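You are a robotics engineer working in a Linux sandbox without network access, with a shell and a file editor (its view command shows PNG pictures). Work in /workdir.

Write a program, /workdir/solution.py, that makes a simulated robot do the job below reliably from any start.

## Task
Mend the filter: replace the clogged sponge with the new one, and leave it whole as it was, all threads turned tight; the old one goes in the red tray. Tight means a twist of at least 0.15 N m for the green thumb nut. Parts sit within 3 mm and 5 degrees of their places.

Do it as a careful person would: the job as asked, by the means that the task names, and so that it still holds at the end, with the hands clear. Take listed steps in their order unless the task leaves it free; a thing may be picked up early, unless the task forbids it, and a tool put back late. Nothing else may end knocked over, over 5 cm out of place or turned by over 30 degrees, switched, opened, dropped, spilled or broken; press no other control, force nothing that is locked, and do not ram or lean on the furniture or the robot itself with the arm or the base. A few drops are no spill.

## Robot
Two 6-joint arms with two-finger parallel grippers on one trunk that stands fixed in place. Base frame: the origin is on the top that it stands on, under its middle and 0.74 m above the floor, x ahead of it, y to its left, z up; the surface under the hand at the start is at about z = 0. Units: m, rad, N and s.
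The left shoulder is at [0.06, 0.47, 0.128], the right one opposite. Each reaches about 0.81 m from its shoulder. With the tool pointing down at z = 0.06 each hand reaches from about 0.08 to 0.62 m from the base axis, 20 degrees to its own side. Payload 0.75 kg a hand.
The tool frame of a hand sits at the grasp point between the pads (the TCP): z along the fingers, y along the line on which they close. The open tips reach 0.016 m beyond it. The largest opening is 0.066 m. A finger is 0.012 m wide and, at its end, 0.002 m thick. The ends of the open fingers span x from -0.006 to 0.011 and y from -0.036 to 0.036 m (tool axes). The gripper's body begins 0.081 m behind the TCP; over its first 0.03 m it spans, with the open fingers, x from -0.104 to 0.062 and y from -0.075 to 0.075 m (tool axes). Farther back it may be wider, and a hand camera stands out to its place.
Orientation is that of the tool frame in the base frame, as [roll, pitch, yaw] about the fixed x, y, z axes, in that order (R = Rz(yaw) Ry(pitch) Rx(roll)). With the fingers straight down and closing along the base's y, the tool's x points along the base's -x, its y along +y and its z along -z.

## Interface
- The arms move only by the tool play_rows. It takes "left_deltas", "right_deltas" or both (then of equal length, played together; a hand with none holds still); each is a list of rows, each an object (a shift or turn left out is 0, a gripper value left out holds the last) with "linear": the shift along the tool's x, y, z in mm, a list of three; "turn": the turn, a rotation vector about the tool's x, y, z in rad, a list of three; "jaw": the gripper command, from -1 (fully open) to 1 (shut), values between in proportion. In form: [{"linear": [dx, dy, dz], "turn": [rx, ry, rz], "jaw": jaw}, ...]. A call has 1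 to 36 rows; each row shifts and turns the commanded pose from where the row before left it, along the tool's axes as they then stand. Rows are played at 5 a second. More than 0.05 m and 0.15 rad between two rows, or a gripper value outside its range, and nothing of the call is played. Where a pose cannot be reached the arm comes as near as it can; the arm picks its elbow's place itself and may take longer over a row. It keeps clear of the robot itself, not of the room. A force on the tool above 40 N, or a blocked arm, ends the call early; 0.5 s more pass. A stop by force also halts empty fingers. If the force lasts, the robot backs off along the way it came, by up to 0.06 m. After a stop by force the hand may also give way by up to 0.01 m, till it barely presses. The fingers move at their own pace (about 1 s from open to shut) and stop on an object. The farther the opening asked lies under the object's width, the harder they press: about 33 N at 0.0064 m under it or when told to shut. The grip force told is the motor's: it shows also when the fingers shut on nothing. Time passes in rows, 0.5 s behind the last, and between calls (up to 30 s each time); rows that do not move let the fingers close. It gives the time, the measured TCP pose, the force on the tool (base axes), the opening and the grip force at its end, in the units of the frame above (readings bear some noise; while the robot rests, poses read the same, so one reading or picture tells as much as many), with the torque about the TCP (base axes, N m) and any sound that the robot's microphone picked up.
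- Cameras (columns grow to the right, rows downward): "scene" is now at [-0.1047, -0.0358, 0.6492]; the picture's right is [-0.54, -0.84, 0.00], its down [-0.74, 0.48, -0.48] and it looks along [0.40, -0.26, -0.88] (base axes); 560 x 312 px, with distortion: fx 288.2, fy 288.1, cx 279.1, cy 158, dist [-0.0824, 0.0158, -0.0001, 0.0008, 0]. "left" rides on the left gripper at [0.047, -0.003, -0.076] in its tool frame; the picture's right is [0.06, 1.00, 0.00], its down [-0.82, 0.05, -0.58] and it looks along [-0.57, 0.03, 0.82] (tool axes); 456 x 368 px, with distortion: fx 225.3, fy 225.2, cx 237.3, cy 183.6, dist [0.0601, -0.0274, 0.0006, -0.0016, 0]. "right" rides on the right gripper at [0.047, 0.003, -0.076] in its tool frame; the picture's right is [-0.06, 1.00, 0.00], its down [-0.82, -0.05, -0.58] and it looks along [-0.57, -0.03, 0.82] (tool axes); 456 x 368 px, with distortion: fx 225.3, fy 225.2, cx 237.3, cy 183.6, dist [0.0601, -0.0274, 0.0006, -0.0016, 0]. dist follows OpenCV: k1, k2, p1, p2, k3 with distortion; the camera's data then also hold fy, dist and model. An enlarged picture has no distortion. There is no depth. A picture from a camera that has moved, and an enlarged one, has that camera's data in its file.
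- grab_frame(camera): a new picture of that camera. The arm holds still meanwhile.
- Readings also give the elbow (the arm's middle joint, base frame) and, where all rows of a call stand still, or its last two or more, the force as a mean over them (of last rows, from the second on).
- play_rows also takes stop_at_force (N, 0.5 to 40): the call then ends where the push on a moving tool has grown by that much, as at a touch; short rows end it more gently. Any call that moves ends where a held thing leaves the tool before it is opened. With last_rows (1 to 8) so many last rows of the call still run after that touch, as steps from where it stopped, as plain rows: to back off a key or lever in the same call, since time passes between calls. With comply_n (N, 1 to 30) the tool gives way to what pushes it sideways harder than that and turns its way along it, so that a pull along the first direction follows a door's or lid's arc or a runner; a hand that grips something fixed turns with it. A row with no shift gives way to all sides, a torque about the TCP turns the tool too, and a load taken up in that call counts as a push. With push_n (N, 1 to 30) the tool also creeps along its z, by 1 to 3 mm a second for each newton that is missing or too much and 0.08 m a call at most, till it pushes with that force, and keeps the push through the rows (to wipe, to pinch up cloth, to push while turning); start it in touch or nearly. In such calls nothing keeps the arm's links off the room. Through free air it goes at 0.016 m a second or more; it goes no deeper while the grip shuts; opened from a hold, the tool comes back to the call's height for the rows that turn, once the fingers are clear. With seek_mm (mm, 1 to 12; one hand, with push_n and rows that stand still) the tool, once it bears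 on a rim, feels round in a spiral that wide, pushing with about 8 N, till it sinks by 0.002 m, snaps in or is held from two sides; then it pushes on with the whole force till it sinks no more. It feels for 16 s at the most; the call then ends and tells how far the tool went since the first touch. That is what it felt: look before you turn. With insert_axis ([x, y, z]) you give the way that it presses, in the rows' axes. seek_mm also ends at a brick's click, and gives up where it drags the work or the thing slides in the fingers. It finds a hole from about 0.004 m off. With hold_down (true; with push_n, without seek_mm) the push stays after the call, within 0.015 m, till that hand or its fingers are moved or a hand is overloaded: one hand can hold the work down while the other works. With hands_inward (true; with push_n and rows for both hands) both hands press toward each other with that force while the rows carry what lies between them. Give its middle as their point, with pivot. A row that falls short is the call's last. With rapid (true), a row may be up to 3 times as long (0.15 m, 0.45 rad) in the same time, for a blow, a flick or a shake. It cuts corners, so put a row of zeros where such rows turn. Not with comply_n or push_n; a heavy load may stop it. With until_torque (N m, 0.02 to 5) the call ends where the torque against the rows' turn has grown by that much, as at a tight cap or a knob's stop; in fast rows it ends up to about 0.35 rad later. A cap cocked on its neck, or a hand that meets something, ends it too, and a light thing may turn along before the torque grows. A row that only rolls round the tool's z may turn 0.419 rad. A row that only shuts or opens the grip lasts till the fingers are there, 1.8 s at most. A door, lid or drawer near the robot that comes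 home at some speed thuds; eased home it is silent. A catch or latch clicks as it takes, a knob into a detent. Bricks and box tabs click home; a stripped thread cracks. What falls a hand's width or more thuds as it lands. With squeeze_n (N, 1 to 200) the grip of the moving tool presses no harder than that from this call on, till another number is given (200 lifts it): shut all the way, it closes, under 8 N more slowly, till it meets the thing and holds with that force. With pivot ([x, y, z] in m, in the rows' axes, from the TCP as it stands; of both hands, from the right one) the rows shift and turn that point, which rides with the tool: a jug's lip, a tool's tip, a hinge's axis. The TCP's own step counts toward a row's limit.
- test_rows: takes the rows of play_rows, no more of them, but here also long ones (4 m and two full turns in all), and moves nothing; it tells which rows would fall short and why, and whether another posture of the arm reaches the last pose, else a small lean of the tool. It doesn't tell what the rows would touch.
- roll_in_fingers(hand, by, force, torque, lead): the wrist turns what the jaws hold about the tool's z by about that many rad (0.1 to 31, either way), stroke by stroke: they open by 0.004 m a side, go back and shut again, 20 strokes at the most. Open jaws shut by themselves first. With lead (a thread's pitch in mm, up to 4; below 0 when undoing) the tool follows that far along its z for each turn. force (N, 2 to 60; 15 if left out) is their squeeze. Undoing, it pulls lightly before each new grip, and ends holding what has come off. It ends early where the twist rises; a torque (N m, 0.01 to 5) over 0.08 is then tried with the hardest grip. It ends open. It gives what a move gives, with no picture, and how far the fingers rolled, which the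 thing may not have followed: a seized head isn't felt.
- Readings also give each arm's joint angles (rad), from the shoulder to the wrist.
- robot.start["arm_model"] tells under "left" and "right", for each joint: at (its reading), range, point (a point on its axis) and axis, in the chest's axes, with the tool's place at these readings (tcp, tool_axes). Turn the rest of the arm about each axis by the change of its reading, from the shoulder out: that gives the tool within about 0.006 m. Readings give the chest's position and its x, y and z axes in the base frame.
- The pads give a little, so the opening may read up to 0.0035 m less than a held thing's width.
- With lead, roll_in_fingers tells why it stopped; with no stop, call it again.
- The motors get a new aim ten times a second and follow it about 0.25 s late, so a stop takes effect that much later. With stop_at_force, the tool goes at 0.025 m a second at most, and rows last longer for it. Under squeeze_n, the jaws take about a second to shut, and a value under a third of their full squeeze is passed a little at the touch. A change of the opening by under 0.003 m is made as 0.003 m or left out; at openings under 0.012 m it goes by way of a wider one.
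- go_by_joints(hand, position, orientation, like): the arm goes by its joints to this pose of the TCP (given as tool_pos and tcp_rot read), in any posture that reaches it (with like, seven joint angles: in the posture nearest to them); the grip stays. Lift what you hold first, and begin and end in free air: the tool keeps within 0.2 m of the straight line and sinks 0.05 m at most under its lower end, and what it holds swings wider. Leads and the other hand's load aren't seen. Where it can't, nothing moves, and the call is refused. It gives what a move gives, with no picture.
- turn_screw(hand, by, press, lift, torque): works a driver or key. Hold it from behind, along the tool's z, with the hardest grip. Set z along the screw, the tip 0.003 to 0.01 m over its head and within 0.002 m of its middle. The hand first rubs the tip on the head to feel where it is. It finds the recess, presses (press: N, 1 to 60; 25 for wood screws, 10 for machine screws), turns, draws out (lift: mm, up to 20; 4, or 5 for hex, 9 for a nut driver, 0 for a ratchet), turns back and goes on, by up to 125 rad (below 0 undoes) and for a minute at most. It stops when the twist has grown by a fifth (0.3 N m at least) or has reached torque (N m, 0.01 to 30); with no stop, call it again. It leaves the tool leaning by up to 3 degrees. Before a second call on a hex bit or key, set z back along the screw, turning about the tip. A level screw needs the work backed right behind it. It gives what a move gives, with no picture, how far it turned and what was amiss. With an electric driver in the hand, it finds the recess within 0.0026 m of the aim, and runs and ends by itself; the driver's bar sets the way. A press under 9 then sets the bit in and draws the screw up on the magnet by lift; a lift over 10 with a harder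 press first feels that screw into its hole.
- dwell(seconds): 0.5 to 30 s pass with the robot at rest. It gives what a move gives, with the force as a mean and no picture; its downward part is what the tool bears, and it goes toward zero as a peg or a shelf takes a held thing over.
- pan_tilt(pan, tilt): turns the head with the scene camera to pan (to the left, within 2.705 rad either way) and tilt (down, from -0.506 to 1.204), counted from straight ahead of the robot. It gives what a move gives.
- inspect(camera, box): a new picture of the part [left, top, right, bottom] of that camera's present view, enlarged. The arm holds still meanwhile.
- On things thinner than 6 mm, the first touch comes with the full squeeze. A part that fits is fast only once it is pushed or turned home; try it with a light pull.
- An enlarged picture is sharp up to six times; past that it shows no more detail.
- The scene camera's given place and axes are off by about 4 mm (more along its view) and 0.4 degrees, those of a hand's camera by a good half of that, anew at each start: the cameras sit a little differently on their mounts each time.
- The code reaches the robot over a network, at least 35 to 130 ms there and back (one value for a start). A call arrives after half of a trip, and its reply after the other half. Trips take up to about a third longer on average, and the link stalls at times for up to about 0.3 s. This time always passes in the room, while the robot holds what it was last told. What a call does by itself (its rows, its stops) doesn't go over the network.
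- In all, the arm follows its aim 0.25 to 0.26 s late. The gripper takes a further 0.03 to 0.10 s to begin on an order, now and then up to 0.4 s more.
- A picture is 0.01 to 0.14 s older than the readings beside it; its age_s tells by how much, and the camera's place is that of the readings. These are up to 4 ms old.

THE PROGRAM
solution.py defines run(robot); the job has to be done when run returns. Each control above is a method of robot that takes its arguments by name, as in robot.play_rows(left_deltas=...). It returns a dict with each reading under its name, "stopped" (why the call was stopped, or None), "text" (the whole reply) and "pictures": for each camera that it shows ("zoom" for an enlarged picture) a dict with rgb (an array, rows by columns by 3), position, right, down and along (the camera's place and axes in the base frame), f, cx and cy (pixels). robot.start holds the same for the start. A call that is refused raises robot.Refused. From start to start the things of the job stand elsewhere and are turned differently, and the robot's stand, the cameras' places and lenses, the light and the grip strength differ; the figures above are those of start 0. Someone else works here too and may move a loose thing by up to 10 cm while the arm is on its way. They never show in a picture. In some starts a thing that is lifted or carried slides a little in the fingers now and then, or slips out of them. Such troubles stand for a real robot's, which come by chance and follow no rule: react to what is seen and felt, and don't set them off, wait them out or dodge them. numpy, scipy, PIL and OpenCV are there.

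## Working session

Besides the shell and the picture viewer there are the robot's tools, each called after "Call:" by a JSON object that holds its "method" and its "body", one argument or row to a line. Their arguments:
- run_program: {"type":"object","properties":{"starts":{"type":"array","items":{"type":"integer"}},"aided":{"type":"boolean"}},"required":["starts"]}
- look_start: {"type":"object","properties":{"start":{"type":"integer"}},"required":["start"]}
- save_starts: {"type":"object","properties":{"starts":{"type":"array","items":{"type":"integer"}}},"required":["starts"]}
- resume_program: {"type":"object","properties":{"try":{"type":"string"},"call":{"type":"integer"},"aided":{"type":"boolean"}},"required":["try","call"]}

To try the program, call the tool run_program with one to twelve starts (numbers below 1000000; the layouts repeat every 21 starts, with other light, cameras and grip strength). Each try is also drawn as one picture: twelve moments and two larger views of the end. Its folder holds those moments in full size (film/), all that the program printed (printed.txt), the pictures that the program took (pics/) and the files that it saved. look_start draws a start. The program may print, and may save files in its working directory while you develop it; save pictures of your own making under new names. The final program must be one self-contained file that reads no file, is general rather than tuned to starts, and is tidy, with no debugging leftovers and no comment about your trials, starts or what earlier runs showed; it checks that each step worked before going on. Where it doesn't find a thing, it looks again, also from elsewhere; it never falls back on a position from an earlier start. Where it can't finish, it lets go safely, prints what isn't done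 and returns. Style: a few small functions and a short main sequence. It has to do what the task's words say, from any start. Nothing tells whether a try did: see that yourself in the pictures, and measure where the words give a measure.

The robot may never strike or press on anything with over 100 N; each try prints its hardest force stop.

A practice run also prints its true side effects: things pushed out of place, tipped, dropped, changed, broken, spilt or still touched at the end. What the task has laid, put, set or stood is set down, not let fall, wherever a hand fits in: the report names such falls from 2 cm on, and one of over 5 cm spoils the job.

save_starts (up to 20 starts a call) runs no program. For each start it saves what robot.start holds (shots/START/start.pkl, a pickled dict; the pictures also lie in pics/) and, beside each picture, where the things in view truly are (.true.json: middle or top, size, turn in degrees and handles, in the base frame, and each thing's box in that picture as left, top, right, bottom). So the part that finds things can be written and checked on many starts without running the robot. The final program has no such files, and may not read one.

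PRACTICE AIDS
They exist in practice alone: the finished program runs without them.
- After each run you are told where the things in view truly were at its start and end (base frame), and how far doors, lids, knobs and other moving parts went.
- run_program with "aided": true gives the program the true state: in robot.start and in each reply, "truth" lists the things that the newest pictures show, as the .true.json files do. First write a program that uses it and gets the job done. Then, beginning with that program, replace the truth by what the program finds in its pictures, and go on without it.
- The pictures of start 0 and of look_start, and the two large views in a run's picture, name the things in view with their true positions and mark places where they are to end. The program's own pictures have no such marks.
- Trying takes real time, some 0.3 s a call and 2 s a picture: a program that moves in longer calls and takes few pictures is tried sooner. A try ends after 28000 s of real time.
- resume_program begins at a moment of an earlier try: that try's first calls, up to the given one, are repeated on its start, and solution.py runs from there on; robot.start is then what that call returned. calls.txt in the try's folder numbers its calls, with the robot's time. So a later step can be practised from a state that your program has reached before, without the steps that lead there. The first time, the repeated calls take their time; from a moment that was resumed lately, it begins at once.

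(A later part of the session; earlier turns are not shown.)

View /workdir/pics/m.png

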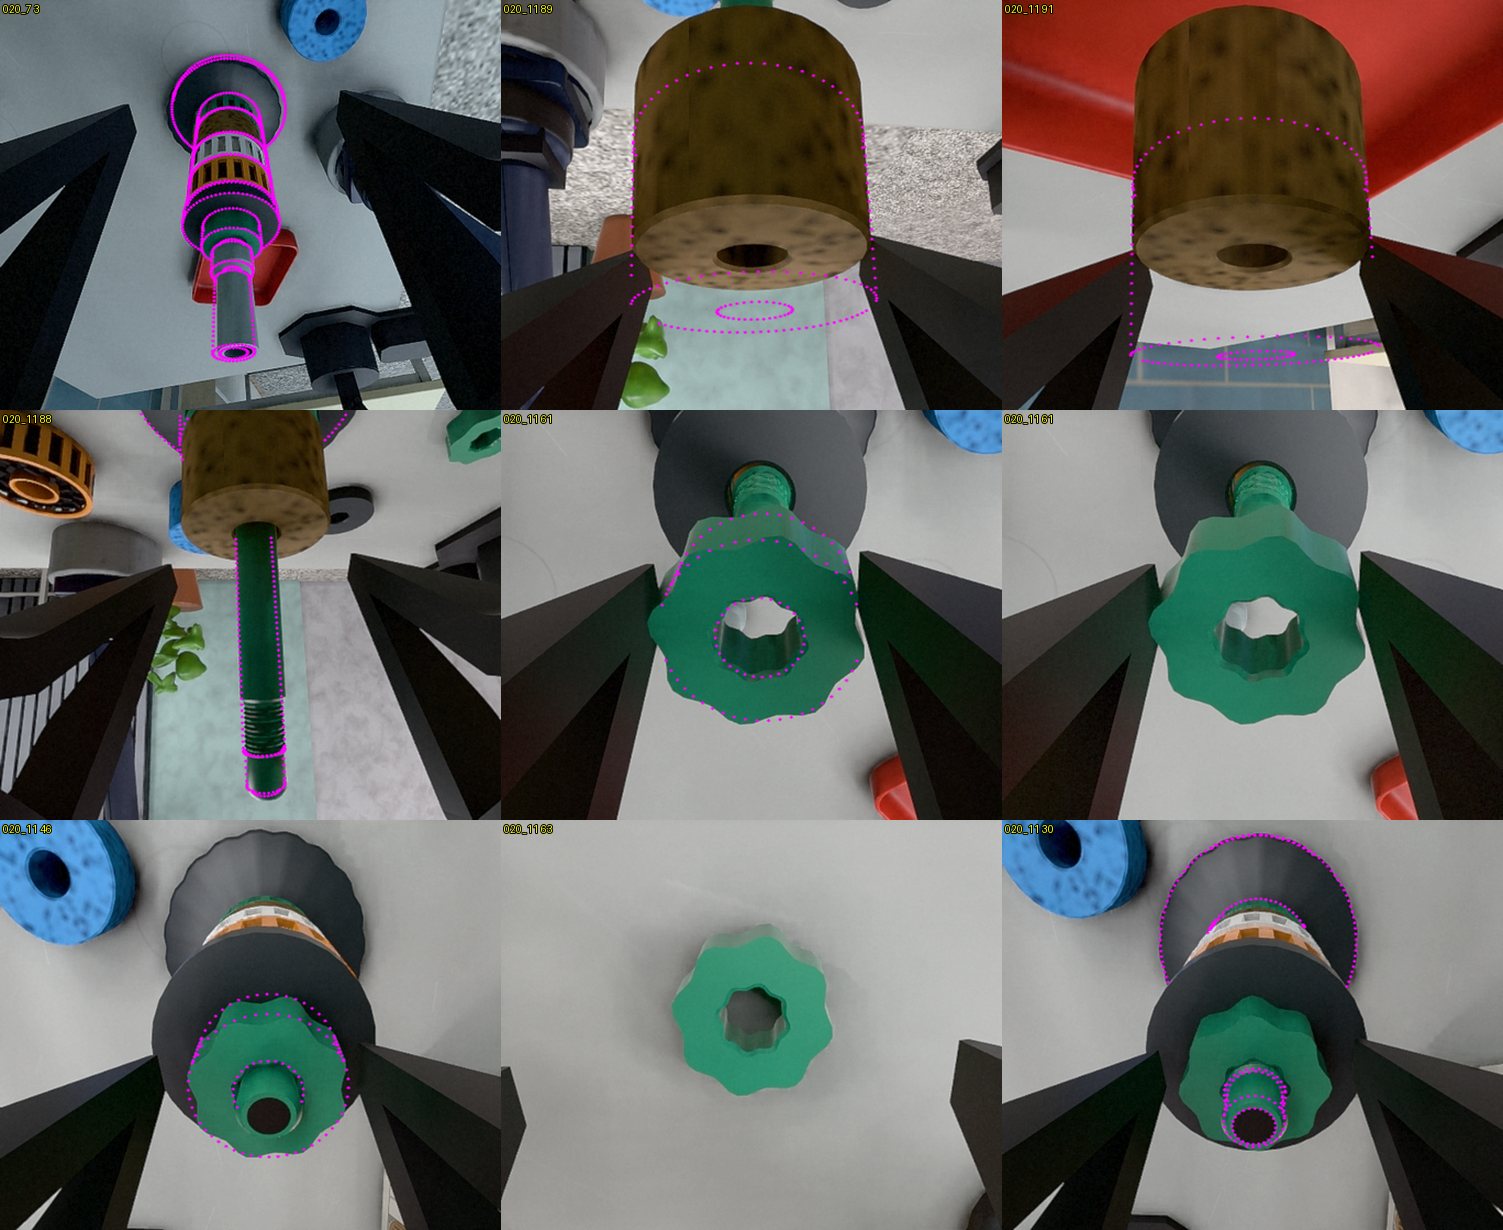

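```bash
cd /workdir; wc -l src/*.py; cat src/a_head.py src/b_vision.py
```

```text
   93 src/a_head.py
  247 src/b_vision.py
   81 src/c_scene.py
  180 src/d_arm.py
   79 src/e_plan.py
  213 src/f_bench.py
  252 src/g_skills.py
  133 src/h_main.py
 1278 total
"""Replace the clogged sponge of the filter and put the filter together again."""
import itertools

import cv2
import numpy as np
from scipy.spatial.distance import cdist
from scipy.spatial.transform import Rotation

MM = 0.001
UP = np.array([0.0, 0.0, 1.0])


class Trouble(Exception):
    """A step that could not be finished."""


def needed(thing, complaint):
    if thing is None:
        raise Trouble(complaint)
    return thing


def unit(v):
    return v / np.maximum(np.linalg.norm(v, axis=-1, keepdims=True), 1e-12)


def turn(vector):
    return cv2.Rodrigues(np.asarray(vector, float))[0]


def turn_of(matrix):
    return Rotation.from_matrix(matrix).as_rotvec()


def swing(a, b):
    """The smallest rotation that takes direction a to direction b."""
    axis = np.cross(a, b)
    if np.linalg.norm(axis) < 1e-9:
        axis = 1e-9 * unit(np.cross(a, [0.3, 1, 0.1]))
    return turn(unit(axis) * np.arctan2(np.linalg.norm(axis), a @ b))


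def angle(a, b):
    return np.degrees(np.arccos(np.clip(a @ b, -1, 1)))


# ---------------------------------------------------------------- shapes

def tint(*rgb):
    """A colour as a direction in log RGB, where a camera's cast and exposure cancel across an edge."""
    return unit(np.log(rgb) - np.log(rgb).mean())


PALE, DARK = np.zeros(3), -unit(np.ones(3))
GREEN, ORANGE, BROWN, BLUE = tint(30, 130, 85), tint(220, 120, 20), tint(110, 75, 35), tint(40, 130, 220)


def drums(*rows):
    """Coaxial cylinders given as (radius, bottom, top, tint) in mm."""
    return [(radius * MM, low * MM, high * MM, colour) for radius, low, high, colour in rows]


def basket(colour):
    return drums((28, 0, 26, colour), (25, 26, 26.05, DARK), (11, 26, 26.1, colour), (9, 26, 26.15, DARK))


def ring(radius, height, hole, colour):
    return drums((radius, 0, height, colour), (hole, height, height + 0.1, DARK))


class Part:
    """A part of the filter: how high it sits, how high and with what leans of the hand it is pinched, and how true its shape is (all in mm)."""

    def __init__(self, name, shape, seat, pinch, leans, width, rough=1.0):
        self.name, self.shape, self.leans, self.rough = name, shape, leans, rough
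        self.seat, self.pinch, self.width = seat * MM, pinch * MM, width * MM
        self.height = max(high for _, _, high, _ in shape)

    def raised(self, by):
        return [(radius, low + by, high + by, colour) for radius, low, high, colour in self.shape]


OLD = Part("clogged sponge", ring(28, 35, 9, BROWN), 46, 20, (45, 55, 15), 56)
NEW = Part("new sponge", ring(28, 35, 9, BLUE), 46, 20, (45, 55, 15), 56)
WHITE = Part("white basket", basket(PALE), 81, 15, (15, 30, 45), 56)
CARBON = Part("orange basket", basket(ORANGE), 107, 15, (15, 30, 45), 56)
COVER = Part("cover", ring(29, 10, 9, DARK), 133, 8, (15, 30), 58)
NUT = Part("thumb nut", ring(17, 14, 7.5, GREEN), 143, 9, (0, 15), 37, rough=2.5)
PIPE = Part("outlet pipe", drums((11, 0, 12, PALE), (9, 16, 50, PALE), (6, 50, 50.1, DARK)), 161, 29, (15, 30), 18)
SPONGES = OLD, NEW
STAND = drums((53, 0, 8, DARK), (28, 20, 46, GREEN), (7, 46, 160, GREEN), (6.3, 160, 170.5, GREEN), (4.4, 172, 172.1, DARK))
GRAVEL_TOP, THREAD_TOP, ROD_TOP, PITCH = 46 * MM, 153 * MM, 172 * MM, 1.5 * MM


# ---------------------------------------------------------------- seeing

class View:
    """A picture with its camera, whose given place is corrected by a rotation and a shift."""

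    def __init__(self, picture, rotation=np.eye(3), shift=0.0):
        self.rgb = picture["rgb"].astype(np.float32)
        self.size = np.array(self.rgb.shape[1::-1])
        self.eye = rotation @ picture["position"] + shift
        self.axes = np.array([picture["right"], picture["down"], picture["along"]]) @ rotation.T
        self.f = picture["f"]
        self.lens = np.array([[self.f, 0, picture["cx"]], [0, picture.get("fy", self.f), picture["cy"]], [0, 0, 1]])
        self.dist = np.array(picture.get("dist", np.zeros(5)), float)
        self.blurs = {}

    def blurred(self, width):
        width = round(width, 1)
        if width not in self.blurs:
            self.blurs[width] = cv2.GaussianBlur(self.rgb, (0, 0), width)
        return self.blurs[width]

    def project(self, points):
        local = (np.atleast_2d(points) - self.eye) @ self.axes.T
        x, y = (local[:, :2] / np.maximum(local[:, 2:], MM)).T
        k1, k2, p1, p2, k3 = self.dist
        r2 = np.minimum(x * x + y * y, 2.5)
        gain = 1 + k1 * r2 + k2 * r2 ** 2 + k3 * r2 ** 3
        bent = [x * gain + 2 * p1 * x * y + p2 * (r2 + 2 * x * x), y * gain + p1 * (r2 + 2 * y * y) + 2 * p2 * x * y]
        return np.column_stack(bent + [np.ones(len(x))]) @ self.lens[:2].T

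    def rays(self, pixels):
        flat = cv2.undistortPoints(np.array(pixels, float).reshape(-1, 1, 2), self.lens, self.dist)[:, 0]
        return unit(np.column_stack([flat, np.ones(len(flat))]) @ self.axes)

    def on_level(self, pixels, height):
        rays = self.rays(pixels)
        return self.eye + rays * (height - self.eye[2]) / np.minimum(rays[:, 2:], -0.01)

    def across(self, points, tangents):
        """Pixels of points on an edge, and the edge's normals in the picture."""
        pixels = self.project(points)
        along = unit(self.project(points + 1e-4 * tangents) - pixels)
        return pixels, along[:, ::-1] * [1, -1]

    def shows(self, points):
        pixels = self.project(points)
        ahead = (points - self.eye) @ self.axes[2] > 0.01
        return ahead & (pixels > 3).all(1) & (pixels < self.size - 4).all(1)


class Body:
    """A round thing: its drums, the middle of its bottom, its axis, and how a grip has squashed it."""

    def __init__(self, shape, foot, axis=UP, squash=np.eye(3)):
        self.shape, self.foot, self.axis, self.squash = shape, np.array(foot, float), np.array(axis, float), squash
        self.score = 0.0

    def at(self, height):
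        return self.foot + height * self.axis

    def middle(self):
        return self.at(np.mean([(low + high) / 2 for _, low, high, _ in self.shape]))

    def frame(self):
        return self.squash @ swing(UP, self.axis)

    def moved(self, shift, rotation=np.eye(3), about=None):
        about = self.middle() if about is None else about
        foot = about + shift + rotation @ (self.foot - about)
        return Body(self.shape, foot, rotation @ self.axis, rotation @ self.squash @ rotation.T)

    def skin(self, margin=0.0):
        """Points all over the body's flanks."""
        rings = np.array([(radius + margin, z) for radius, low, high, _ in self.shape
                          for z in np.linspace(high + margin, low - margin, int(1.9 + (high - low) * 60))])
        a = np.linspace(0, 2 * np.pi, 16, endpoint=False)
        points = np.stack(np.broadcast_arrays(rings[:, :1] * np.cos(a), rings[:, :1] * np.sin(a), rings[:, 1:]), -1)
        return points.reshape(-1, 3) @ self.frame().T + self.foot

    def hit(self, eye, rays):
        """Distance to the body along each ray, and the tint met there."""
        inward = np.linalg.inv(self.frame())
        start, rays = inward @ (eye - self.foot), rays @ inward.T
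        nearest, tints = np.full(len(rays), np.inf), np.zeros((len(rays), 3))
        a, b = (rays[:, :2] ** 2).sum(1) + 1e-12, rays[:, :2] @ start[:2]
        for radius, low, high, colour in self.shape:
            square = b * b - a * (start[:2] @ start[:2] - radius ** 2)
            root = np.sqrt(np.maximum(square, 0))
            caps = np.array([low - start[2], high - start[2]])[:, None] / (rays[:, 2] + 1e-12)
            enter, leave = np.maximum((-b - root) / a, caps.min(0)), np.minimum((-b + root) / a, caps.max(0))
            met = (square > 0) & (enter <= leave) & (enter > 0) & (enter < nearest)
            nearest[met], tints[met] = enter[met], colour
        return nearest, tints

    def hides(self, eye, points):
        return self.hit(eye, unit(points - eye))[0] < np.linalg.norm(points - eye, axis=1)

    def outline(self, view):
        """Points on the rims and flanks that the body does not hide itself, their normals and colour steps."""
        frame = self.frame()
        eye = np.linalg.solve(frame, view.eye - self.foot)
        points, tangents = [], []
        for radius, low, high, _ in self.shape:
            a = np.linspace(0, 2 * np.pi, int(16 + radius * 2000), endpoint=False)
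            for z in [low, high] if high - low > MM else [high]:
                points.append(np.column_stack([radius * np.cos(a), radius * np.sin(a), z + 0 * a]))
                tangents.append(np.column_stack([-np.sin(a), np.cos(a), 0 * a]))
            z = np.arange(low + MM, high - 0.9 * MM, 2 * MM)
            spread = np.arccos(min(1, radius / (np.hypot(*eye[:2]) + 1e-9)))
            for a in np.arctan2(eye[1], eye[0]) + np.array([-spread, spread]):
                points.append(np.column_stack([0 * z + radius * np.cos(a), 0 * z + radius * np.sin(a), z]))
                tangents.append(np.tile(UP, (len(z), 1)))
        points = np.vstack(points) @ frame.T + self.foot
        pixels, normals = view.across(points, np.vstack(tangents) @ frame.T)
        distance = np.linalg.norm(points - view.eye, axis=1)
        aside = normals * (0.7 * MM * view.f / distance)[:, None]
        (far_a, tint_a), (far_b, tint_b) = [self.hit(view.eye, view.rays(pixels + k * aside)) for k in (1, -1)]
        seen = np.maximum(far_a, far_b) > distance - 3 * MM
        return points[seen], normals[seen], unit(tint_a - tint_b)[seen]


class Fingers:
    """The two fingers of a hand, to calibrate its camera and to know what they hide."""
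    EDGES = [((-1.6, 0, 14), (-11.8, 0, -45), 30), ((5, 0, 15.7), (0, 0, 15.7), 12), ((10.5, 41.8, -25), (7.2, 10.4, 12), 25)]

    def __init__(self, foot, axes, opening):
        self.foot, self.axes, self.opening, self.axis = foot, axes, opening, axes[:, 2]

    def middle(self):
        return self.foot

    def moved(self, shift, rotation=np.eye(3)):
        return Fingers(self.foot + shift, rotation @ self.axes, self.opening)

    def hides(self, eye, points):
        line = eye + (points - eye)[:, None] * np.linspace(0.02, 0.99, 90)[:, None]
        x, y, z = np.moveaxis((line - self.foot) @ self.axes, -1, 0)
        back, out = 0.017 - z, np.abs(y) - self.opening / 2
        return ((back > 0) & (out > -MM) & (out < 0.009 + 0.85 * back) & (np.abs(x - 0.002) < 0.005 + 0.17 * back)).any(1)

    def outline(self, view):
        points = np.vstack([np.linspace(a, b, n) for a, b, n in self.EDGES]) * MM + [0, self.opening / 2, 0]
        tangents = np.vstack([np.tile(np.subtract(b, a), (n, 1)) for a, b, n in self.EDGES])
        points = np.vstack([points, points * [1, -1, 1]]) @ self.axes.T + self.foot
        tangents = unit(np.vstack([tangents, tangents * [-1, 1, -1]])) @ self.axes.T
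        return points, view.across(points, tangents)[1], np.tile(DARK, (len(points), 1))


def visible_outline(view, body, screens):
    points, normals, steps = body.outline(view)
    seen = view.shows(points)
    for screen in screens:
        seen &= ~screen.hides(view.eye, points)
    return points[seen], normals[seen], steps[seen]


def pick(image, pixels):
    pixels = pixels.astype(np.float32)
    return cv2.remap(image, pixels[..., 0], pixels[..., 1], cv2.INTER_LINEAR, borderMode=cv2.BORDER_REPLICATE)


def edge_match(one_side, other_side, steps):
    """From 0 to 1, how much the colours across an edge differ in the expected way."""
    change = np.log((one_side + 12) / (other_side + 12))
    expected = np.maximum((change * steps[:, None]).sum(-1), 0)
    size = np.where(steps.any(1)[:, None], expected, 0.6 * np.linalg.norm(change, axis=-1))
    return size / (size + 0.15)


def pixels_per_mm(view, body):
    return view.f * MM / max(0.03, (body.middle() - view.eye) @ view.axes[2])


def agreement(view, body, screens, shifts, blur=0.7):
    """For each small shift of the body, how well its outline then meets the picture's edges."""
    points, normals, steps = [x[::2] for x in visible_outline(view, body, screens)]
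    if len(points) < 8:
        return np.zeros(len(shifts))
    scale, pixels = pixels_per_mm(view, body), view.project(points)
    image = view.blurred(max(0.6, blur * scale))
    slopes = np.stack([view.project(points + MM * way) - pixels for way in np.eye(3)], 1) / MM
    pixels, aside = pixels[:, None] + shifts @ slopes, normals[:, None] * max(1.2, 1.7 * blur * scale)
    return edge_match(pick(image, pixels + aside), pick(image, pixels - aside), steps).mean(0)


def square(reach, step):
    side = np.arange(-reach, reach + 1e-6, step)
    return np.stack(np.meshgrid(side, side), -1).reshape(-1, 2)


def sweep(view, body, screens, reach, height):
    """The body at the place within reach where its outline meets the picture's edges best."""
    sight = unit(body.middle() - view.eye)
    across = square(reach, max(MM, reach / 20)) @ swing(UP, sight)[:, :2].T
    shifts = np.vstack([across + depth * sight for depth in np.linspace(-1, 1, 5) * reach])
    unlikely = (shifts ** 2 / np.array([reach, reach, max(height, reach / 3)]) ** 2).sum(1)
    return body.moved(shifts[np.argmax(agreement(view, body, screens, shifts) * (1 - 0.1 * unlikely) - 1e-6 * unlikely)])


def nearest_edges(view, pixels, normals, steps, window, scale):
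    """Offset in mm to the best edge along each normal, and how good that edge is."""
    image = view.blurred(max(0.6, 0.15 * window * scale))
    offsets = np.linspace(-1, 1, 31) * max(2, window * scale)
    line = pixels[:, None] + offsets[:, None] * normals[:, None]
    aside = normals[:, None] * max(0.7, 0.25 * window * scale)
    a, b = pick(image, line + aside), pick(image, line - aside)
    contrast = np.linalg.norm(a - b, axis=-1)
    before, here, after = contrast[:, :-2], contrast[:, 1:-1], contrast[:, 2:]
    worth = (edge_match(a, b, steps) * (1 - 0.4 * (offsets / offsets[-1]) ** 2))[:, 1:-1] * (here >= before) * (here > after)
    peaks = offsets[1:-1] + (offsets[1] - offsets[0]) * 0.5 * (before - after) / np.minimum(before - 2 * here + after, -1e-6)
    best = np.arange(len(pixels)), worth.argmax(1)
    return np.clip(peaks[best], offsets[0], offsets[-1]) / scale, worth[best]


def fit(view, guess, screens=(), reach=0.008, height=None, lean=3.0, rough=1.0):
    """The body moved onto the picture's edges; its score is the share of its outline that was found.

    The guess may be off by `reach`, in height by `height` and in lean by `lean` degrees; its outline is true to `rough` mm.
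    """
    height = height or reach
    body = sweep(view, guess, screens, reach, height)
    prior = np.diag(1 / np.r_[reach, reach, height, np.radians([lean, lean])] ** 2)
    for window in np.maximum((3, 2.5, 2, 1.5, 1.2, 1, 1), rough):
        points, normals, steps = visible_outline(view, body, screens)
        if len(points) < 15:
            body.score = 0.0
            return body
        scale, pixels, sides = pixels_per_mm(view, body), view.project(points), swing(UP, body.axis)[:, :2]
        offsets, worth = nearest_edges(view, pixels, normals, steps, window, scale)
        motions = list(np.eye(3)) + [np.cross(side, points - body.middle()) for side in sides.T]
        slopes = np.column_stack([((view.project(points + 1e-5 * m) - pixels) * normals).sum(1) for m in motions]) / (1e-5 * scale)
        back = np.r_[guess.middle() - body.middle(), np.cross(body.axis, guess.axis) @ sides]
        change = np.zeros(5)
        for _ in range(5):
            weights = 4 * worth / (1 + ((offsets - slopes @ change) / (0.25 * window)) ** 2)
            change = np.linalg.solve(slopes.T @ (slopes * weights[:, None]) + prior, slopes.T @ (weights * offsets) + prior @ back)
        body = body.moved(change[:3], turn(sides @ change[3:]))
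    body.score = np.mean((np.abs(offsets - slopes @ change) < max(0.5 * rough, 0.7 / scale)) & (worth > 0.2))
    return body


def frame_around(view, points):
    """The box of the picture that holds the points."""
    pixels = view.project(points)
    low = np.clip(pixels.min(0), 0, view.size - 50)
    return [*low.tolist(), *np.clip(pixels.max(0), low + 50, view.size).tolist()]
```

```bash
cd /workdir; cat src/d_arm.py src/e_plan.py
```

```text
# ---------------------------------------------------------------- an arm

WIDEST = 0.066
HINGES = np.eye(3)[[2, 1, 1, 2, 1, 2]]
LINKS = np.array([[0, 0, 0], [0.06, 0, 0.3], [0, 0, 0], [0, 0, 0.3], [0, 0, 0], [0, 0, 0.2]])
LOWEST, HIGHEST = np.array([[-2.6, -1.6, 0.45, -2.8, 0.3, -2.8], [2.6, 1.15, 2.9, 2.8, 2.12, 2.8]])
# Balls (x, y, z, radius in mm) that cover the gripper with its camera, and one finger from its inner face outward.
HAND = np.array([(44, 9, -92, 23), (44, -9, -92, 23), (40, 0, -120, 25), (0, 0, -104, 24), (0, 32, -104, 25), (0, -32, -104, 25),
                 (0, 58, -102, 23), (0, -58, -102, 23), (-42, 0, -120, 24), (-88, 0, -112, 32), (0, 0, -150, 42)])
FINGER = np.array([(2, 4, 10, 6), (2, 11, -3, 10), (2, 18, -21, 14), (0, 25, -45, 17), (0, 25, -70, 19)])


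class Arm:
    """One arm. It moves in spite of its joints' friction and learns by sight how far their readings are off."""

    def __init__(self, robot, side):
        self.robot, self.side = robot, side
        self.shoulder = np.add(robot.start["arm_model"][side]["point"][1], robot.start["chest position"])
        self.offsets, self.anchor = np.zeros(6), np.zeros(2)
        self.doubt = np.diag(np.r_[np.radians([0.8, 0.8, 0.8, 2, 2, 2]), 0, 0] ** 2)
        self.read(robot.start)
        self.aim = self.resting_aim()
        self.part = self.load = None
        self.calibrated = self.surveyed = False
        self.first_picture, self.first_pose = robot.start["pictures"][side], self.told
        self.mount_error = np.zeros(3)

    def chain(self, q):
        """The tool's place and axes, and each joint's place and axis."""
        pos, axes, pivots, hinges = self.shoulder, np.eye(3), [], []
        for amount, hinge, link in zip(q, HINGES, LINKS):
            pivots.append(pos)
            hinges.append(axes @ hinge)
            axes = axes @ turn(hinge * amount)
            pos = pos + axes @ link
        return pos, axes, np.array(pivots), np.array(hinges)

    def joints_for(self, pos, axes):
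        """Joint angles for a tool pose, with the elbow up and the wrist bent down."""
        wrist = pos - axes @ LINKS[5] - self.shoulder
        span, upper, fore = np.linalg.norm([wrist, LINKS[1], LINKS[3]], axis=1)
        heading, dip = np.arctan2(wrist[1], wrist[0]), np.arccos(wrist[2] / span)
        above, below = [np.arccos(np.clip((span ** 2 + a * a - b * b) / (2 * span * a), -1, 1)) for a, b in ((upper, fore), (fore, upper))]
        rest = turn([0, -dip - below, 0]) @ turn([0, 0, -heading]) @ axes
        crank = np.arctan2(LINKS[1, 0], LINKS[1, 2])
        return np.array([heading, dip - above - crank, above + below + crank,
                         np.arctan2(rest[1, 2], rest[0, 2]), np.arccos(np.clip(rest[2, 2], -1, 1)), np.arctan2(rest[2, 1], -rest[2, 0])])

    def reaches(self, q):
        return ((q > LOWEST) & (q < HIGHEST)).all()

    def balls(self, q, load=None):
        """Balls that cover the arm and a load in its hand."""
        pos, axes, pivots, _ = self.chain(q)
        finger = FINGER * MM + [0, WIDEST / 2, 0, 0]
        local = np.vstack([HAND * MM, finger, finger * [1, -1, 1, 1]] + ([balls(load.skin())] if load else []))
        links = np.vstack([np.linspace(pivots[1], pivots[2], 6)[2:-1], np.linspace(pivots[2], pivots[4], 8)])
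        return np.vstack([np.column_stack([local[:, :3] @ axes.T + pos, local[:, 3]]), balls(links, 0.045)])

    def friction(self, q):
        """How far each joint trails its command while it moves, and how far gravity pulls it."""
        out = np.linalg.norm((self.chain(q)[2][4] - self.shoulder)[:2])
        return np.array([3.3, 4 + 33 * out, 7.3, 3.5, 4.8, 3.3]) * MM, np.array([0, 62 * out, -30 * out, 0, 20 * out, 0]) * MM

    def resting_aim(self):
        return self.chain(self.q - self.offsets - self.friction(self.q)[1])[:2]

    def read(self, reply):
        name, self.reply = self.side + "_", reply
        self.told = np.array(reply[name + "tool_pos"]), Rotation.from_euler("xyz", reply[name + "tcp_rot"]).as_matrix()
        self.opening, self.squeeze = reply[name + "gripper_width"], reply[name + "grip_force"]
        self.bearing, self.twist = reply[name + "ft_force"][2], reply[name + "torque"][2]
        self.q = self.joints_for(*self.told) + self.offsets
        self.pos, self.axes = self.chain(self.q)[:2]
        return reply

    def play(self, rows, **options):
        """Play rows. Tells whether all were played."""
        stopped = self.read(self.robot.play_rows(**{self.side + "_deltas": rows}, **options))["stopped"]
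        if stopped:
            self.aim = self.told if "measured" in stopped else self.resting_aim()
        return not stopped

    def follow(self, poses, **options):
        """Command these poses, one a row."""
        for first in range(0, len(poses), 36):
            rows = []
            for pos, axes in poses[first:first + 36]:
                rows.append({"linear": ((pos - self.aim[0]) @ self.aim[1] / MM).tolist(), "turn": turn_of(self.aim[1].T @ axes).tolist()})
                self.aim = pos, axes
            if not self.play(rows, **options):
                raise Trouble(f"the {self.side} arm was {self.reply['stopped']}")

    def travel(self, path, free=True, **options):
        """Go along joint angles, each joint's command leading it by its friction. In free air the lead is taken back at the end."""
        commands, ways = [], np.zeros(6)
        for before, q in zip(path, path[1:]):
            ways = np.where(np.abs(q - before) > MM / len(path), np.sign(q - before), ways)
            trail, pull = self.friction(q)
            commands.append(q - self.offsets - pull + ways * trail)
        commands += [commands[-1], commands[-1] - ways * trail] if free else []
        self.follow([self.chain(q)[:2] for q in commands], **options)
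        if free:
            pos, axes = self.chain(path[-1] - self.offsets)[:2]
            self.aim = self.aim[0] + 0.6 * np.clip(self.told[0] - pos, -0.01, 0.01), turn(0.6 * turn_of(self.told[1] @ axes.T)) @ self.aim[1]

    def move(self, pos, axes=None, step=0.012, **options):
        """Go straight to a pose nearby."""
        rotation = np.zeros(3) if axes is None else turn_of(self.axes.T @ axes)
        count = int(1 + max(np.linalg.norm(pos - self.pos) / step, np.linalg.norm(rotation) / 0.06))
        shares = np.linspace(0, 1, count + 1)
        self.travel([self.joints_for(self.pos + share * (pos - self.pos), self.axes @ turn(share * rotation)) for share in shares], **options)

    def settle(self, pos, axes, within=MM):
        """Go to a pose nearby and correct until the readings agree with it."""
        for _ in range(5):
            if np.linalg.norm(self.pos - pos) > within:
                self.move(pos, axes, step=0.008)
        if np.linalg.norm(self.pos - pos) > 4 * MM:
            raise Trouble(f"the {self.side} hand did not get to its place")

    def nudge(self, rise):
        self.follow([(self.aim[0] + rise * UP, self.aim[1])])

    def bear(self, force):
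        """Sink or raise the command until the tool bears down with about this force."""
        for _ in range(12):
            if abs(self.bearing - force) > 2.5:
                self.nudge(np.clip((self.bearing - force) / 2500, -0.008, 0.008))

    def roll(self, by, pace=0.41, **options):
        """Turn the wrist alone. Tells whether it went all the way."""
        count = min(36, int(abs(by) / pace) + 1)
        self.aim = self.aim[0], self.aim[1] @ turn([0, 0, by])
        return self.play([{"turn": [0, 0, by / count]}] * count, **options)

    def grip(self, squeeze):
        self.play([{"jaw": 1}], squeeze_n=squeeze)

    def open(self, width=WIDEST):
        self.play([{"jaw": 1 - 2 * width / WIDEST}])

    def carried(self):
        """The load, in the base frame."""
        return self.load.moved(self.pos, self.axes, about=np.zeros(3))

    def fingers(self):
        return Fingers(self.pos, self.axes, self.opening)

    def view(self, picture, taken_at):
        """A picture that was taken at a pose as it was read, with the camera where it truly is now."""
        rotation = self.axes @ taken_at[1].T
        return View(picture, rotation, self.pos - rotation @ taken_at[0] + self.axes @ self.mount_error)

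    def look(self, *bodies, margin=0.012):
        """A picture from the hand, enlarged on the bodies if any are given."""
        if not bodies:
            return self.view(self.robot.grab_frame(camera=self.side)["pictures"][self.side], self.told)
        box = frame_around(self.view(self.first_picture, self.first_pose), np.vstack([body.skin(margin) for body in bodies]))
        return self.view(self.robot.inspect(camera=self.side, box=box)["pictures"]["zoom"], self.told)

    def calibrate(self):
        """Find how the camera truly sits from where the open fingers appear."""
        seen = fit(self.look(), self.fingers(), reach=0.008, lean=0.1)
        if seen.score > 0.6:
            self.mount_error, self.calibrated = (self.pos - seen.foot) @ self.axes, True

    def learn(self, stand):
        """Correct the joint offsets, and the anchor where the stand is taken to be, from a sight of it upright on the table."""
        pivots, hinges = self.chain(self.q)[2:]
        middle, height = stand.middle(), (stand.middle() - stand.foot) @ stand.axis
        slopes = np.block([[np.cross(hinges, middle - pivots).T, -np.eye(3, 2)], [np.cross(hinges, stand.axis).T[:2], np.zeros((2, 2))]])
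        miss = np.r_[np.r_[self.anchor, height] - middle, -stand.axis[:2]]
        self.doubt[:6, :6] += np.eye(6) * 0.001 ** 2
        gain = self.doubt @ slopes.T @ np.linalg.inv(slopes @ self.doubt @ slopes.T + np.diag([MM] * 3 + [0.008] * 2) ** 2)
        self.doubt -= gain @ slopes @ self.doubt
        self.offsets, self.anchor = np.split(np.r_[self.offsets, self.anchor] + gain @ miss, [6])
        self.read(self.reply)


# ---------------------------------------------------------------- planning

DOWNWARD = np.diag([-1.0, 1, -1])
PAD = np.array([2.5, 0, 10]) * MM  # the middle of the fingertips, in the tool's axes
HEADINGS = np.radians(np.arange(0, 360, 10))


def held(point, height, lean, shape=()):
    """A thing in the tool's axes with this height of it at the point; it is upright when the fingers lean so far from straight down."""
    axis = -np.array([np.sin(np.radians(lean)), 0, np.cos(np.radians(lean))])
    return Body(shape, point - height * axis, axis)


def pose_for(hold, foot, heading, up=UP):
    """The tool's place and axes at which a thing so held stands upright on this foot, the fingers leaning toward the heading."""
    axes = swing(UP, up) @ turn([0, 0, heading]) @ swing(DOWNWARD @ hold.axis, UP) @ DOWNWARD
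    return foot - axes @ hold.foot, axes


def room(arm, q, obstacles, load=None):
    """How far each of the arm's balls keeps from the obstacles (first row) and from the table (second row)."""
    own = arm.balls(q, load)
    return np.array([(cdist(own[:, :3], obstacles[:, :3]) - obstacles[:, 3]).min(1), own[:, 2] + 0.01]) - own[:, 3]


def strain(q):
    return abs(q[3]) + 0.5 * abs(q[5]) + 3 * max(0, 0.7 - q[4]) + 3 * max(0, 0.8 - q[2])


def best_way(arm, holds, feet, obstacles, back=0.0):
    """The first hold with which the arm reaches all these feet with room to spare, also when drawn back, and its best heading; or None."""
    for least, hold in itertools.product((0.014, 0.006), holds):
        merits = {}
        for heading in HEADINGS:
            poses = [pose_for(hold, foot, heading) for foot in feet]
            joints = [arm.joints_for(pos - far * axes[:, 2], axes) for pos, axes in poses for far in {0.0, back}]
            if all(map(arm.reaches, joints)) and np.ptp(joints, axis=0).max() < 1.2:
                aside, below = np.min([room(arm, q, obstacles) for q in joints], axis=(0, 2))
                if below > 0 and aside > least:
                    merits[heading] = min(aside, 0.03) / (1 + 0.3 * max(map(strain, joints)))
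        if merits:
            return hold, max(merits, key=merits.get)
    return None


def between(arm, corners):
    """Joint angles from corner to corner, in steps that fit a row."""
    path = [corners[0]]
    for a, b in zip(corners, corners[1:]):
        poses = [arm.chain(q)[:2] for q in np.linspace(a, b, 7)]
        longest = max(max(np.linalg.norm(p - r) / 0.022, np.linalg.norm(turn_of(s.T @ t)) / 0.08) for (p, s), (r, t) in zip(poses, poses[1:]))
        path += list(np.linspace(a, b, int(6 * longest) + 2)[1:])
    return path


def detours(arm, goal):
    """Ways to a goal to try in turn: straight, over the top, then by chance corners."""
    yield [arm.q, goal]
    ends = [arm.chain(q)[:2] for q in (arm.q, goal)]
    for height in np.arange(0.1, 0.42, 0.04):
        yield [arm.q] + [arm.joints_for(np.r_[pos[:2], max(pos[2], height)], axes) for pos, axes in ends] + [goal]
    dice = np.random.default_rng(0)
    for spread in np.linspace(0.1, 0.6, 300):
        yield [arm.q] + [q + spread * dice.normal([0, -0.5, 0, 0, 0, 0], [1, 1, 1, 0.3, 0.5, 0.3]) for q in (arm.q, goal)] + [goal]


def free_path(arm, goal, obstacles):
    """Joint angles that lead to the goal clear of the obstacles, or None."""
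    at_ends = np.minimum(*[room(arm, q, obstacles, arm.load) for q in (arm.q, goal)])
    for margin in (0.035, 0.015):
        needed = np.minimum(margin, at_ends - 0.2 * np.abs(at_ends) - 2 * MM)
        for corners in detours(arm, goal):
            if all(map(arm.reaches, corners[1:-1])):
                path = between(arm, corners)
                if all((room(arm, q, obstacles, arm.load) > needed).all() for q in path):
                    return path
    return None
```

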